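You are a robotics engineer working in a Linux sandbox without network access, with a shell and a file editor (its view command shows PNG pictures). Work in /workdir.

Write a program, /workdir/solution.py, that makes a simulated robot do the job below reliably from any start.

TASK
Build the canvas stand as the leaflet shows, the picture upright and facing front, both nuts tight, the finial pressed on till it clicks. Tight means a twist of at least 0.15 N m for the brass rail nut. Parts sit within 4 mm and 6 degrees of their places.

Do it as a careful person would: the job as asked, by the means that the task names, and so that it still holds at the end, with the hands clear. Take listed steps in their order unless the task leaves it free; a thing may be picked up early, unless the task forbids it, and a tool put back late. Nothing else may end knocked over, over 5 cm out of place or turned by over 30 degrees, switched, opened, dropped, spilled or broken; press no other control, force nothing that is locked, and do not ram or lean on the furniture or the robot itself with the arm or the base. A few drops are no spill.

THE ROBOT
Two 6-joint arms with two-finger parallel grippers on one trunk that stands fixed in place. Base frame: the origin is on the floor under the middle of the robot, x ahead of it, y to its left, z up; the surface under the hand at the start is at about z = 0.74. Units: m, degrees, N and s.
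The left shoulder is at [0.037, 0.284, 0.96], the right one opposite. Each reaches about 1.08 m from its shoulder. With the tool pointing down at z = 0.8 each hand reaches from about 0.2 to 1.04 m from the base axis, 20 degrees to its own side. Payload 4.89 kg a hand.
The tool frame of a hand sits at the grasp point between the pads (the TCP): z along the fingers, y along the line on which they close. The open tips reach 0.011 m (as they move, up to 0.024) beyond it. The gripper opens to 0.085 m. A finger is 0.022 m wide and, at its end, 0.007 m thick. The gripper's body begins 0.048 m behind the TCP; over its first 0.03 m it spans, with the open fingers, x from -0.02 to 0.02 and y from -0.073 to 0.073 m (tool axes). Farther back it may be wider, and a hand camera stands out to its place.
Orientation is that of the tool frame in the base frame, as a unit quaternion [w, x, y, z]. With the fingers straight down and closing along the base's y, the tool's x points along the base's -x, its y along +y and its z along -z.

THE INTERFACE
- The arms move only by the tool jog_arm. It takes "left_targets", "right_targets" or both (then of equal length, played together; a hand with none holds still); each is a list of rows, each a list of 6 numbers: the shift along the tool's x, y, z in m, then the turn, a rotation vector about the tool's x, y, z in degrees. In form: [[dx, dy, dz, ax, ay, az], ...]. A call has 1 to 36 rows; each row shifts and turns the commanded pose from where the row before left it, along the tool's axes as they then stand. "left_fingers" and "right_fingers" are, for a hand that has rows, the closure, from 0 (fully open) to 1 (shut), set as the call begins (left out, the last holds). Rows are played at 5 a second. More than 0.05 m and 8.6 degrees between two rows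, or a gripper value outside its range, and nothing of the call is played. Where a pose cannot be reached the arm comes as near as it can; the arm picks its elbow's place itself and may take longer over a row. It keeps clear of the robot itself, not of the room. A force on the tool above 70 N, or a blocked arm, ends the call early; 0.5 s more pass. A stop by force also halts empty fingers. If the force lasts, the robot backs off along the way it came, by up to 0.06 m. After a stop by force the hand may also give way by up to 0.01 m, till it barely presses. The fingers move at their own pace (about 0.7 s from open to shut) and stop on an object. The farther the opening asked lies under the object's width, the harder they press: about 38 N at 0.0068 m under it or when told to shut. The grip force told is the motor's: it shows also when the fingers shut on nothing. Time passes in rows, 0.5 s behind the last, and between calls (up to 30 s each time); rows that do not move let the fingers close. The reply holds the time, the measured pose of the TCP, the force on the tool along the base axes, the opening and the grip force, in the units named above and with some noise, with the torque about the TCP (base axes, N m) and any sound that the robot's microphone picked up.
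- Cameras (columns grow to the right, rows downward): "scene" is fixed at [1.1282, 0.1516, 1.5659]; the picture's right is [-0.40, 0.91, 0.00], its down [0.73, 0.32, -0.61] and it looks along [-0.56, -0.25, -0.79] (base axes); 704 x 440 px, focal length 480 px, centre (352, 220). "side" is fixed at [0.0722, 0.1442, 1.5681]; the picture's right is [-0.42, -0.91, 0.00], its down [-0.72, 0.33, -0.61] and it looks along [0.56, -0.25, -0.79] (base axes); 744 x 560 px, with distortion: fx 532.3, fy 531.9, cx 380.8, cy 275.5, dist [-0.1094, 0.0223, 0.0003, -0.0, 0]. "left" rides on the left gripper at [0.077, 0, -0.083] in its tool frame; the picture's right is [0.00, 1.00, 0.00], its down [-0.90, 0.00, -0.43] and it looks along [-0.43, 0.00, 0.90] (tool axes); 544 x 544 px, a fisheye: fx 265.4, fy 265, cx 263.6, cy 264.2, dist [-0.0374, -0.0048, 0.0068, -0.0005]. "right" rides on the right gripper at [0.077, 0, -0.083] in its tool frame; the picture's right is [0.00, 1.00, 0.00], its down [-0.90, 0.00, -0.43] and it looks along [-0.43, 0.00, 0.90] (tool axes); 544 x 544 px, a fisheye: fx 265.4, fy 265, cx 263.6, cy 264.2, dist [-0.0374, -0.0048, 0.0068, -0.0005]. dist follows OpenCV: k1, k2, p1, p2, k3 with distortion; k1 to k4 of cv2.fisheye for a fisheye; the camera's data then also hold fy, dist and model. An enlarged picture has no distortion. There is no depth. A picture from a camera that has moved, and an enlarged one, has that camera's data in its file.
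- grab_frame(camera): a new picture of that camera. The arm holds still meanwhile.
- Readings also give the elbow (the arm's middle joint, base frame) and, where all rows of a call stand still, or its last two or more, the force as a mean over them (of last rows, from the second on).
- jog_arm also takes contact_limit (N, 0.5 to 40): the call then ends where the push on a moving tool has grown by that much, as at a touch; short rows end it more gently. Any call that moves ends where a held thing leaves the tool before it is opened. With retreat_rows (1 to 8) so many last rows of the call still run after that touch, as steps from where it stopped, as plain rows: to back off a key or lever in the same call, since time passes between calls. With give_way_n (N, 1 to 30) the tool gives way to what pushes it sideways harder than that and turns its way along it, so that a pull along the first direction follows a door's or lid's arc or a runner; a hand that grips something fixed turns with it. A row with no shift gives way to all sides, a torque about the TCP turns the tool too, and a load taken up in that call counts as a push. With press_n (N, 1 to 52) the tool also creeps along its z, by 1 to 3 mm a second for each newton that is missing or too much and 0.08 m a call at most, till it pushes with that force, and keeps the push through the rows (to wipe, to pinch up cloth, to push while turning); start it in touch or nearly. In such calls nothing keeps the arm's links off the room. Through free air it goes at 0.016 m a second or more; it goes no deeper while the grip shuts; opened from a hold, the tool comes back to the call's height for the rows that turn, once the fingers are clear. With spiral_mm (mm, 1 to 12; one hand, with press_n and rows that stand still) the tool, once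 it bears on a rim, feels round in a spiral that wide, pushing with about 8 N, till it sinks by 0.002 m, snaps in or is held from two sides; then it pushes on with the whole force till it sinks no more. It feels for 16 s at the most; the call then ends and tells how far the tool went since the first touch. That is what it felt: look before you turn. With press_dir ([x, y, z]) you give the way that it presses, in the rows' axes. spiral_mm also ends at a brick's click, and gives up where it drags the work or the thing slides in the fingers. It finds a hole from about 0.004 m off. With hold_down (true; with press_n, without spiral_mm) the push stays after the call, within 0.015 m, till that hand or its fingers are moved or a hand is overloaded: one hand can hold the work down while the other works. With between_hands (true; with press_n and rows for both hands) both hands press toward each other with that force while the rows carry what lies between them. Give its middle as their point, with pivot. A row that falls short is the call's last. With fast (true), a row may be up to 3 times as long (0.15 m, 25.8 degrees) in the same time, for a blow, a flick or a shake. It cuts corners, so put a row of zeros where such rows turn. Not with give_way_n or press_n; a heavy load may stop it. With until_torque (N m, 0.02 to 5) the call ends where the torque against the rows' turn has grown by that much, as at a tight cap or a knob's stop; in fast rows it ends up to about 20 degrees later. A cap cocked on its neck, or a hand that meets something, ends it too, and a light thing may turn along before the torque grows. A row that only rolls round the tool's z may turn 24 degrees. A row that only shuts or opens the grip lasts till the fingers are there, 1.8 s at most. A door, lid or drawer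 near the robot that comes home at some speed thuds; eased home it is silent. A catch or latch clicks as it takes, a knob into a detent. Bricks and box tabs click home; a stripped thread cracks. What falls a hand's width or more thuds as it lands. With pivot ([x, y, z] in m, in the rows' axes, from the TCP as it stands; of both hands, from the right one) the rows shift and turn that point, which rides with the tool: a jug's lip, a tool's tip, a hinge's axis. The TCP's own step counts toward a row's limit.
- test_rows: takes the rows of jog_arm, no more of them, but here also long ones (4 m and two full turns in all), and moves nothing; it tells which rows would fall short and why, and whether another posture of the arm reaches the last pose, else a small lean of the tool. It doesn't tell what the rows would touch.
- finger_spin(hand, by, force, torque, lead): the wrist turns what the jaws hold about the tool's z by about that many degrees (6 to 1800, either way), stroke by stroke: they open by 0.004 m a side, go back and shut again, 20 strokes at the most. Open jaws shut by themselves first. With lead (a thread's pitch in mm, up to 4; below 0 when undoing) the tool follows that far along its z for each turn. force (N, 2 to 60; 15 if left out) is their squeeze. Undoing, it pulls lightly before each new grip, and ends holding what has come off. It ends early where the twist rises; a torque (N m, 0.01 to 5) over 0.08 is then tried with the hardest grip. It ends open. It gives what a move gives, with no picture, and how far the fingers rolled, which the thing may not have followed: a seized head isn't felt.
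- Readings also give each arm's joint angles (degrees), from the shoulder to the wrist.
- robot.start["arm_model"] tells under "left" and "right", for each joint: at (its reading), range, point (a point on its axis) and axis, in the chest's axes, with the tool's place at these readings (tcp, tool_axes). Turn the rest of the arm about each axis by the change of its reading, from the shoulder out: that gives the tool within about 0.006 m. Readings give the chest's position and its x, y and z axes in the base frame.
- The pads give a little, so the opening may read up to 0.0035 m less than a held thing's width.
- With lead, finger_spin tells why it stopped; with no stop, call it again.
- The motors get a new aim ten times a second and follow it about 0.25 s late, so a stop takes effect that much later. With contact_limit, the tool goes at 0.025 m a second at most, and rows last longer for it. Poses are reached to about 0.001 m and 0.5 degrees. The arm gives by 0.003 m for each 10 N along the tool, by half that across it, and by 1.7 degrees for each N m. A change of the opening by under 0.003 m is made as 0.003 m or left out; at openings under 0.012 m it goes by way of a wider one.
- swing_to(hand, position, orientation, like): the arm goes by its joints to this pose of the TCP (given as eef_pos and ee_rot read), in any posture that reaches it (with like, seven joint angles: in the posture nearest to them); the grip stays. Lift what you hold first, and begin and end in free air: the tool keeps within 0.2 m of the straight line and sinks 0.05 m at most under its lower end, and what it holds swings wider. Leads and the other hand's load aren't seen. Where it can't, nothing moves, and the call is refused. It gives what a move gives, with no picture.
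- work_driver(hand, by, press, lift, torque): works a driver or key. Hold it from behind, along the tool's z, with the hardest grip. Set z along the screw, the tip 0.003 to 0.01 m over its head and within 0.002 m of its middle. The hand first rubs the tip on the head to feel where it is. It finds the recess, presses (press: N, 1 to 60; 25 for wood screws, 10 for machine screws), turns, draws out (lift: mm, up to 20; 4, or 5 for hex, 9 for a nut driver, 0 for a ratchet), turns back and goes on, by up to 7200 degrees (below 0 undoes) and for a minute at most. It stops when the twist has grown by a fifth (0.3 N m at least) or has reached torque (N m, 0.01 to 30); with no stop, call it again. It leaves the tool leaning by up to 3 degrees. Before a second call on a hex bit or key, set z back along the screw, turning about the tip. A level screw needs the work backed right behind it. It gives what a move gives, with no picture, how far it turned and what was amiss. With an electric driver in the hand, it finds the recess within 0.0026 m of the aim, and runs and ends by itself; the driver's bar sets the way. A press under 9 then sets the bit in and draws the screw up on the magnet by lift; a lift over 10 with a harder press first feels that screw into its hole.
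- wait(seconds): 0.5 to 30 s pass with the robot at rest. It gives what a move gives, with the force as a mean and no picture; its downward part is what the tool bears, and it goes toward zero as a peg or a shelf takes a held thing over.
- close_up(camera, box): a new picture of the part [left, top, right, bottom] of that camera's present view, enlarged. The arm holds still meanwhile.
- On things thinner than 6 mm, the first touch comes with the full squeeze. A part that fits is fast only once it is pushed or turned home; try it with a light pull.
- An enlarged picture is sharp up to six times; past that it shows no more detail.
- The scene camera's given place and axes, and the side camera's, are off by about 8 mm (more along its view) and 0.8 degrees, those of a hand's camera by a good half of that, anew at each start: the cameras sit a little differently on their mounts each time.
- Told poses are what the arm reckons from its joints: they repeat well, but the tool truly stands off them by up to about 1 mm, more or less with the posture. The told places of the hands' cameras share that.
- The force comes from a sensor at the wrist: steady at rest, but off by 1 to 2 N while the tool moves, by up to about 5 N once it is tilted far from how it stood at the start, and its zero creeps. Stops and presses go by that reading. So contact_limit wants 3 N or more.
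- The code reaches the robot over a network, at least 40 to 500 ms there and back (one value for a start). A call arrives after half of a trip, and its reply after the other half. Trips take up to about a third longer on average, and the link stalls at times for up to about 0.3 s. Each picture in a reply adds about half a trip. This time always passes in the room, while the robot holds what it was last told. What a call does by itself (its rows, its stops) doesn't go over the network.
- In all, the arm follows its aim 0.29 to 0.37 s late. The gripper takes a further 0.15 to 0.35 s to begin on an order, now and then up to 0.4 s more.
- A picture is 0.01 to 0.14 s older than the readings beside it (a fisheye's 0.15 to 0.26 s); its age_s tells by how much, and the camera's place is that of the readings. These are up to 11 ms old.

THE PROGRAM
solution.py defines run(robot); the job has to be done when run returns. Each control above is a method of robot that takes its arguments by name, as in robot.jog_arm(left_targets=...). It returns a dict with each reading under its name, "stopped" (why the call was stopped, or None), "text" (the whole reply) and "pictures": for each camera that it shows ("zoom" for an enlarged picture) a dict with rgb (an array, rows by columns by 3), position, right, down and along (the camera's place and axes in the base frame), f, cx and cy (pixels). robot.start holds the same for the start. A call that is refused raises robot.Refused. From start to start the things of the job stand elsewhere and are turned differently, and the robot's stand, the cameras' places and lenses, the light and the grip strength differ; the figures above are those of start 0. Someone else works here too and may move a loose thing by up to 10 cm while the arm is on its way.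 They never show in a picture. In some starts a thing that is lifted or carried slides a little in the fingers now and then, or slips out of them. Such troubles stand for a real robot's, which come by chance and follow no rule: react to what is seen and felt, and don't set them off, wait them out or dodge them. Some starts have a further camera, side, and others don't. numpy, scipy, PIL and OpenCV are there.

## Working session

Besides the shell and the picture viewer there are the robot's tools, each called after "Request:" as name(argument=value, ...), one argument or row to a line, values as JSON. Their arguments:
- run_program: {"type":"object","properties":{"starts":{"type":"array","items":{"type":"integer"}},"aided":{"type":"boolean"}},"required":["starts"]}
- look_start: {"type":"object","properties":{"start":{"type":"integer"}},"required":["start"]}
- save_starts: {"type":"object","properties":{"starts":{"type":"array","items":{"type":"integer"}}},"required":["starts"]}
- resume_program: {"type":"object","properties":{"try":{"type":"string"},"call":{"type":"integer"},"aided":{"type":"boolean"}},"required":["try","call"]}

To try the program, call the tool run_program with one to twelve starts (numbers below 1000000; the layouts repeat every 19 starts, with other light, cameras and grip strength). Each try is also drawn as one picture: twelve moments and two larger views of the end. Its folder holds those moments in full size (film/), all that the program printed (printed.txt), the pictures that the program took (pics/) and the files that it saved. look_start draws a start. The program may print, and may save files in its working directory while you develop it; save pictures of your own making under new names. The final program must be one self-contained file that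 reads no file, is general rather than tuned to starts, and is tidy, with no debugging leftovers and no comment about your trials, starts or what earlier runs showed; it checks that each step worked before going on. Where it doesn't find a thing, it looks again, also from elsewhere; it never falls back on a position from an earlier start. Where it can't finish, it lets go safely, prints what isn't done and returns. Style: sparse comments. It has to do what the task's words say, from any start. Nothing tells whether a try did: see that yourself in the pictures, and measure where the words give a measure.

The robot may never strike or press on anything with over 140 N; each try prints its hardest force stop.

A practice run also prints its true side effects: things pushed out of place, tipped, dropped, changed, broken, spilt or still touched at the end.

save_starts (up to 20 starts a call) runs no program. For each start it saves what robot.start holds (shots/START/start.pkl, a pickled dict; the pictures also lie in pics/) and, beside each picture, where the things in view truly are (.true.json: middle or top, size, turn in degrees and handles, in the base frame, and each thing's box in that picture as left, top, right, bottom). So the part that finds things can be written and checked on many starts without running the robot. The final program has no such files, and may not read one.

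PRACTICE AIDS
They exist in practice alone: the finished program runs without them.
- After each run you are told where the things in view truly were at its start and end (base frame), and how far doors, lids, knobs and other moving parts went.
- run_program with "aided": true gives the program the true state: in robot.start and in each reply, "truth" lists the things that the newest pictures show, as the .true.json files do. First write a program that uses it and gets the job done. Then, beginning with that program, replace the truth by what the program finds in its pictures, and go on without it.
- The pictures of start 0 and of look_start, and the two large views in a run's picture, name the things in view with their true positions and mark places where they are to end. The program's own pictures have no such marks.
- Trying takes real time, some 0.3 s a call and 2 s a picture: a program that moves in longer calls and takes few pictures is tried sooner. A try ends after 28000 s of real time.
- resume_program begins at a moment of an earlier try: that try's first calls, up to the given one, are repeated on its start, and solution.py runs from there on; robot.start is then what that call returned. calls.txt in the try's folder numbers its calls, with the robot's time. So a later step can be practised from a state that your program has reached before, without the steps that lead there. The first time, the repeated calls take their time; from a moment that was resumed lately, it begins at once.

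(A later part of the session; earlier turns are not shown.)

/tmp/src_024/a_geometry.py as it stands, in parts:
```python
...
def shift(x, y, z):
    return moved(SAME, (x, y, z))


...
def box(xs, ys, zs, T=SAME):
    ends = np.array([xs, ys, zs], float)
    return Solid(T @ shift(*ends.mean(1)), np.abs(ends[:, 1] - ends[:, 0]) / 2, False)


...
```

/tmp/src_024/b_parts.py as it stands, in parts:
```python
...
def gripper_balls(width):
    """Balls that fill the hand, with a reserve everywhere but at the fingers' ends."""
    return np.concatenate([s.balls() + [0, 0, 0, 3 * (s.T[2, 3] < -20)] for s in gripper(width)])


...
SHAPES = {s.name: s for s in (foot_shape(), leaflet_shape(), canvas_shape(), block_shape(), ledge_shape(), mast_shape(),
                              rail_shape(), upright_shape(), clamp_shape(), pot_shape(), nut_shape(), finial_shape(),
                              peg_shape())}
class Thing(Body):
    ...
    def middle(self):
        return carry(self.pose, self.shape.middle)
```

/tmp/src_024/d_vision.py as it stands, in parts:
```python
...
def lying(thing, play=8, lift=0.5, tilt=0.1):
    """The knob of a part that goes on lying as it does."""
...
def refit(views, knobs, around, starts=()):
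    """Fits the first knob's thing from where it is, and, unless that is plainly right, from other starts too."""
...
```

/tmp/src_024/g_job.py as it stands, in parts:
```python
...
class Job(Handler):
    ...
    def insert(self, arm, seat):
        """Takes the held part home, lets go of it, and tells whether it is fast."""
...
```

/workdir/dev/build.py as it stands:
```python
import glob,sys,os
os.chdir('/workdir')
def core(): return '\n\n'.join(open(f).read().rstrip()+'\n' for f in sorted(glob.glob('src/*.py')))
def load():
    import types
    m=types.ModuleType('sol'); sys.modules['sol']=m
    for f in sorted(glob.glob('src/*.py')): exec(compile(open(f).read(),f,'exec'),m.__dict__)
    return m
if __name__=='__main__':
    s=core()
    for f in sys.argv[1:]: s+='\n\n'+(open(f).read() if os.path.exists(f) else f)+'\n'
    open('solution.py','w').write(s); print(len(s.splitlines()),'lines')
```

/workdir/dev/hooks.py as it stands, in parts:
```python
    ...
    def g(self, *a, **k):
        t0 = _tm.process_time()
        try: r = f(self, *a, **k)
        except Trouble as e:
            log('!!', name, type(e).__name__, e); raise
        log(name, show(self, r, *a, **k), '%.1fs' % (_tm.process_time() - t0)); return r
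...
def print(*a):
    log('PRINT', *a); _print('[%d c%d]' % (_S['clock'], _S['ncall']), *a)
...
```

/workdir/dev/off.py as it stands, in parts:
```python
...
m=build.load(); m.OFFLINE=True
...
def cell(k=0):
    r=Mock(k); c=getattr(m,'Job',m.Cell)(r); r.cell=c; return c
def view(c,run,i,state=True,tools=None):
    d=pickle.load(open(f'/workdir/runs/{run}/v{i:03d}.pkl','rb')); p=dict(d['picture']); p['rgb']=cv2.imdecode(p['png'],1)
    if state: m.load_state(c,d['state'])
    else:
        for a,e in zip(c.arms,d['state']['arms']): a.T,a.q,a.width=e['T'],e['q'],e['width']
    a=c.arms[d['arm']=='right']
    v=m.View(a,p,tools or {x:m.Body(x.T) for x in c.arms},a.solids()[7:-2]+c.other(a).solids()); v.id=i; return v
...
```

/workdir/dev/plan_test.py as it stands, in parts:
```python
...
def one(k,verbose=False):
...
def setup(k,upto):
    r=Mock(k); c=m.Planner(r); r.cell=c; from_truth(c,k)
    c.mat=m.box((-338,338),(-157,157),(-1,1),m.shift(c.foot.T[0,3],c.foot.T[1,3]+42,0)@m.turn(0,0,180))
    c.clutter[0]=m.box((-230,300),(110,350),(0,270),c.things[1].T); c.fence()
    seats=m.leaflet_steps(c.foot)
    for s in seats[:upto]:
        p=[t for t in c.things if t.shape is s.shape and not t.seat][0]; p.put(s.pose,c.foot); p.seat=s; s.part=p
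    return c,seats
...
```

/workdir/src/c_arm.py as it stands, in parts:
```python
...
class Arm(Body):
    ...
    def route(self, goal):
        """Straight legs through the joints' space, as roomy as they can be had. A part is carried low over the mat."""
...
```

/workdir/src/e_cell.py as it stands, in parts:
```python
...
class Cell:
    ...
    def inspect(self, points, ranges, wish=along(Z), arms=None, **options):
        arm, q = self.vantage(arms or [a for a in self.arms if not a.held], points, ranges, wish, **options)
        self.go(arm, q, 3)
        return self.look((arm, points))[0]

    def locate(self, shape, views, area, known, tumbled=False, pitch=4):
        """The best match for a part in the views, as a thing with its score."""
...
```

```bash
cd /workdir && cat dev/sub.py && cat > /tmp/t1.py <<'E'
import sys; sys.path.insert(0,'/workdir/dev')
from sub import sub
B='b_parts'
import inspect
print(inspect.getsource(sub))
E
python3 /tmp/t1.py | tail; cat dev/off.py | head -60; cat dev/plan_test.py | head -40
```

```text
def sub(f,a,b):
    f='/workdir/'+f; s=open(f).read(); assert s.count(a)==1,(f,a,s.count(a)); open(f,'w').write(s.replace(a,b))
def sub(f,a,b):
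    f='/workdir/'+f; s=open(f).read(); assert s.count(a)==1,(f,a,s.count(a)); open(f,'w').write(s.replace(a,b))

"""offline helpers: m = module with hooks; mock robot"""
import sys,pickle,os,numpy as np,cv2,time; sys.tracebacklimit=6
sys.path.insert(0,'/workdir/dev')
import build,truth
m=build.load(); m.OFFLINE=True
exec(compile(open('/workdir/dev/hooks.py').read(),'dev/hooks.py','exec'),m.__dict__)
for f in ('hooks2',):
    if os.path.exists(f'/workdir/dev/{f}.py'): exec(compile(open(f'/workdir/dev/{f}.py').read(),f,'exec'),m.__dict__)
from scipy.spatial.transform import Rotation as Rot
class Mock:
    def __init__(s,k=0): s.start=truth.start(k); s.r=dict(s.start); s.r.update(stopped=None,text='',clock=0); s.rows=0
    def jog_arm(s,**k):
        for a in s.cell.arms:
            if a.name+'_targets' not in k: continue
            T=a.T@m.inv(a.trim); rows=k[a.name+'_targets']; assert 1<=len(rows)<=36
            for r in rows:
                r=np.array(r,float); assert m.norm(r[:3])<=.05 and m.norm(r[3:])<=8.6,r
                T=T@m.twist(r*np.repeat([1000,1],3))
            q=a.solve(T)[0]
            if np.isfinite(q).all(): s.r[a.name+'_joint angles']=np.insert(q,2,0)
            s.r[a.name+'_eef_pos']=T[:3,3]/1000; s.r[a.name+'_ee_rot']=np.roll(Rot.from_matrix(T[:3,:3]).as_quat(),1)
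            s.r['clock']+=len(rows)*.2+.8
            if a.name+'_fingers' in k: s.r[a.name+'_gripper_width']=.0855*(1-k[a.name+'_fingers'])
        return s.r
def cell(k=0):
    r=Mock(k); c=getattr(m,'Job',m.Cell)(r); r.cell=c; return c
def view(c,run,i,state=True,tools=None):
    d=pickle.load(open(f'/workdir/runs/{run}/v{i:03d}.pkl','rb')); p=dict(d['picture']); p['rgb']=cv2.imdecode(p['png'],1)
    if state: m.load_state(c,d['state'])
    else:
        for a,e in zip(c.arms,d['state']['arms']): a.T,a.q,a.width=e['T'],e['q'],e['width']
    a=c.arms[d['arm']=='right']
    v=m.View(a,p,tools or {x:m.Body(x.T) for x in c.arms},a.solids()[7:-2]+c.other(a).solids()); v.id=i; return v
def from_truth(c,k):
    c.things=[]; L=truth.load(k); out=[]
    foot=[t for t in L if t['name']=='easel foot'][0]
    L.sort(key=lambda t:(t is not foot,t['name']!='leaflet',abs(t['centre'][1]-foot['centre'][1])))
    nl=0
    for t in L:
        n=t['name'].split()[-1]; s=m.SHAPES[n]; x,y=np.array(t['centre'][:2])*1000
        if n=='leaflet':
            nl+=1
            if nl>1: continue
        T=m.shift(x,y,0)@m.turn(0,0,t['yaw'])
        if n in('upright','mast'): T=T@m.shift(0,0,s.corners[:,1].max())@m.turn(-90,0,0)@m.shift(*-s.middle)
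        else: T=T@s.rests[0]
        c.things.append(m.Thing(s,T,c.table))
    c.foot=c.things[0]; lf=c.things[1].T
    fx,fy=c.foot.T[:2,3]
    c.mat=m.box((-360,360),(-175,175),(-1,1),m.shift(fx,fy+50,0)@m.turn(0,0,180))
    return c
def show(ims,out='/tmp/o.png',cols=3,scale=1,labels=None):
    from sheet import sheet; from PIL import Image
    sheet([Image.fromarray(i) for i in ims],out,cols,scale,labels)
import sys; sys.path.insert(0,'/workdir/dev')
from off import *
m.log=lambda *a:None
def describe(mv):
    g=mv.grip; P=mv.part.pose@mv.spin@g.T
    return '%s%.1f%s'%(mv.arm.name[0].upper(),mv.cost,'s%d'%mv.skew if mv.skew else '')
def one(k,verbose=False):
    r=Mock(k); c=m.Planner(r); r.cell=c; from_truth(c,k)
    if not any(t.shape.name=='block' for t in c.things):
        cv=[t for t in c.things if t.shape.name=='canvas'][0]; c.things.append(m.Thing(m.SHAPES['block'],cv.T@m.shift(0,0,-8),c.table))
    c.mat=m.box((-338,338),(-157,157),(-1,1),m.shift(c.foot.T[0,3],c.foot.T[1,3]+42,0)@m.turn(0,0,180))
    c.clutter[0]=m.box((-230,300),(110,350),(0,270),c.things[1].T); c.fence()
    seats=m.leaflet_steps(c.foot); out=[]; t0=time.time()
    for s in seats:
        parts=[t for t in c.things if t.shape is s.shape and not t.seat]; txt=s.shape.name[:3]+':'
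        for _ in range(6):
            try: mv=c.plan(s,parts,[],_)
            except m.Trouble as e: txt+='FAIL'; mv=None; break
            txt+=describe(mv)+('[%s]'%mv.part.shape.name)*(mv.part.shape is not s.shape)+'[drag]'*(mv.grip.width==0)
            if verbose:
                P=mv.part.pose@mv.spin@mv.grip.T; E=(s.pose if mv.stop is None else mv.stop)@mv.grip.T
                print(s.shape.name,describe(mv),'w',mv.grip.width,'at',mv.grip.T[:3,3],'pick z',P[:3,2].round(2).tolist(),'cam',P[:3,0].round(1).tolist(),'| end z',E[:3,2].round(2).tolist(),'cam',E[:3,0].round(1).tolist(),E[:3,3],mv.arm.solve(E)[0].round())
            if mv.stop is None: break
            txt+='>'; mv.part.put(mv.stop,c.table); mv.part.settle()
            if mv.stroke: p,st,way,d=mv.stroke; p.put(m.moved(p.pose,d*way),c.table); print('stroke',way,d,'mast axis',st[:3,2].round(2),'tool',(st@mv.grip.T)[:3,2:].T.round(2)) if verbose else 0
        p=mv.part if mv else parts[0]; p.put(s.pose,c.foot); p.seat=s; s.part=p; out.append(txt)
    print(k,' '.join(out),'%.0fs'%(time.time()-t0),flush=True)
if __name__=='__main__':
    ks=[int(a) for a in sys.argv[1:] if a!='v']
    for k in ks: one(k,'v' in sys.argv)
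def setup(k,upto):
    r=Mock(k); c=m.Planner(r); r.cell=c; from_truth(c,k)
    c.mat=m.box((-338,338),(-157,157),(-1,1),m.shift(c.foot.T[0,3],c.foot.T[1,3]+42,0)@m.turn(0,0,180))
    c.clutter[0]=m.box((-230,300),(110,350),(0,270),c.things[1].T); c.fence()
    seats=m.leaflet_steps(c.foot)
    for s in seats[:upto]:
        p=[t for t in c.things if t.shape is s.shape and not t.seat][0]; p.put(s.pose,c.foot); p.seat=s; s.part=p
    return c,seats
def why(c,part,pose,G,out=m.Z,reach=50,top=3):
    tools=pose@np.array([g.T for g in G]); res=[]
```

```bash
cd /workdir && cat > dev/regress.py <<'E'
"""prints digests of shapes, plans, routes and fits, to compare before and after a tidy-up"""
import sys,hashlib; sys.path.insert(0,'/workdir/dev')
from plan_test import *
def dg(*a): return hashlib.md5(b''.join((np.round(np.array(x,float),3)+0.0).tobytes() for x in a)).hexdigest()[:8]
for n,s in m.SHAPES.items(): print(n,dg(s.edges,s.balls,s.rests,*[g.T for g in s.grips],[g.cost for g in s.grips]),end=' ')
print(dg(m.gripper_balls(30)))
c,seats=setup(3,13); print([dg(s.pose,s.hover,s.play,s.rims,s.touch,s.push,s.sag,s.way) for s in seats])
for k in (3,10): one(k)
c=cell(144%19); v=view(c,'024_start144',126); t=[t for t in c.things if t.shape.name=='mast'][0]
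print(m.refit([v],[m.lying(t,4)],c.things),dg(t.T))
r=c.locate(t.shape,[v],m.box((-40,40),(-40,40),(-1,1),m.shift(*t.middle[:2],0)),[x for x in c.things if x is not t],True); print(r[1],dg(r[0].T))
v=view(c,'024_start144',128); a=c.arms[0]; print([dg(l) for l in a.route(a.rest)])
E
time python3 dev/regress.py 2>&1 | tail -12 | tee /tmp/reg0.txt
```

```text
foot 21111e38 leaflet 59fba700 canvas 1d5c25a1 block 14efc976 ledge c6ba9ca9 mast c3ac7b9f rail 217e0057 upright 553f4cc4 clamp 9374cc08 pot 1f7b8352 nut 6c325b91 finial c3252712 peg 843401e4 bd21795e
['3c08ceb6', 'ec85ea1d', 'c3abf0d3', '3826cd87', '0ddb2193', 'd8c312c0', 'ae494f94', 'd8a897d1', '4b9a25d8', 'dff000c8', '0cff83da', '7429f012', '4269b57c']
3 upr:L0.9 upr:L0.7 peg:L4.5>L1.8 peg:L4.5>L1.8 led:L1.8 rai:L2.6 nut:L0.9 nut:L0.9 mas:L3.4>L0.6 can:R1.5 cla:L0.8 pot:L0.7 fin:L0.5 6s
10 upr:R4.1>L0.4 upr:L5.9>L2.7 peg:L5.3>L1.8 peg:L6.5>L1.6 led:R0.8 rai:L2.7[mast]>L1.1 nut:R1.8 nut:L3.9>R1.6 mas:L1.4 can:R1.5 cla:R0.8 pot:L0.3 fin:R1.6 16s
Score(share=np.float64(0.881578947368421), worst=np.float64(0.8573972706746599), count=np.int64(67)) 442f6527
Score(share=np.float64(0.881578947368421), worst=np.float64(0.857397558898456), count=np.int64(67)) 841d3629
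['c31812aa', 'dfa2d92f', '40870c95', 'ff99cd9f']
real	0m23.539s
user	0m30.522s
sys	0m0.284s
```

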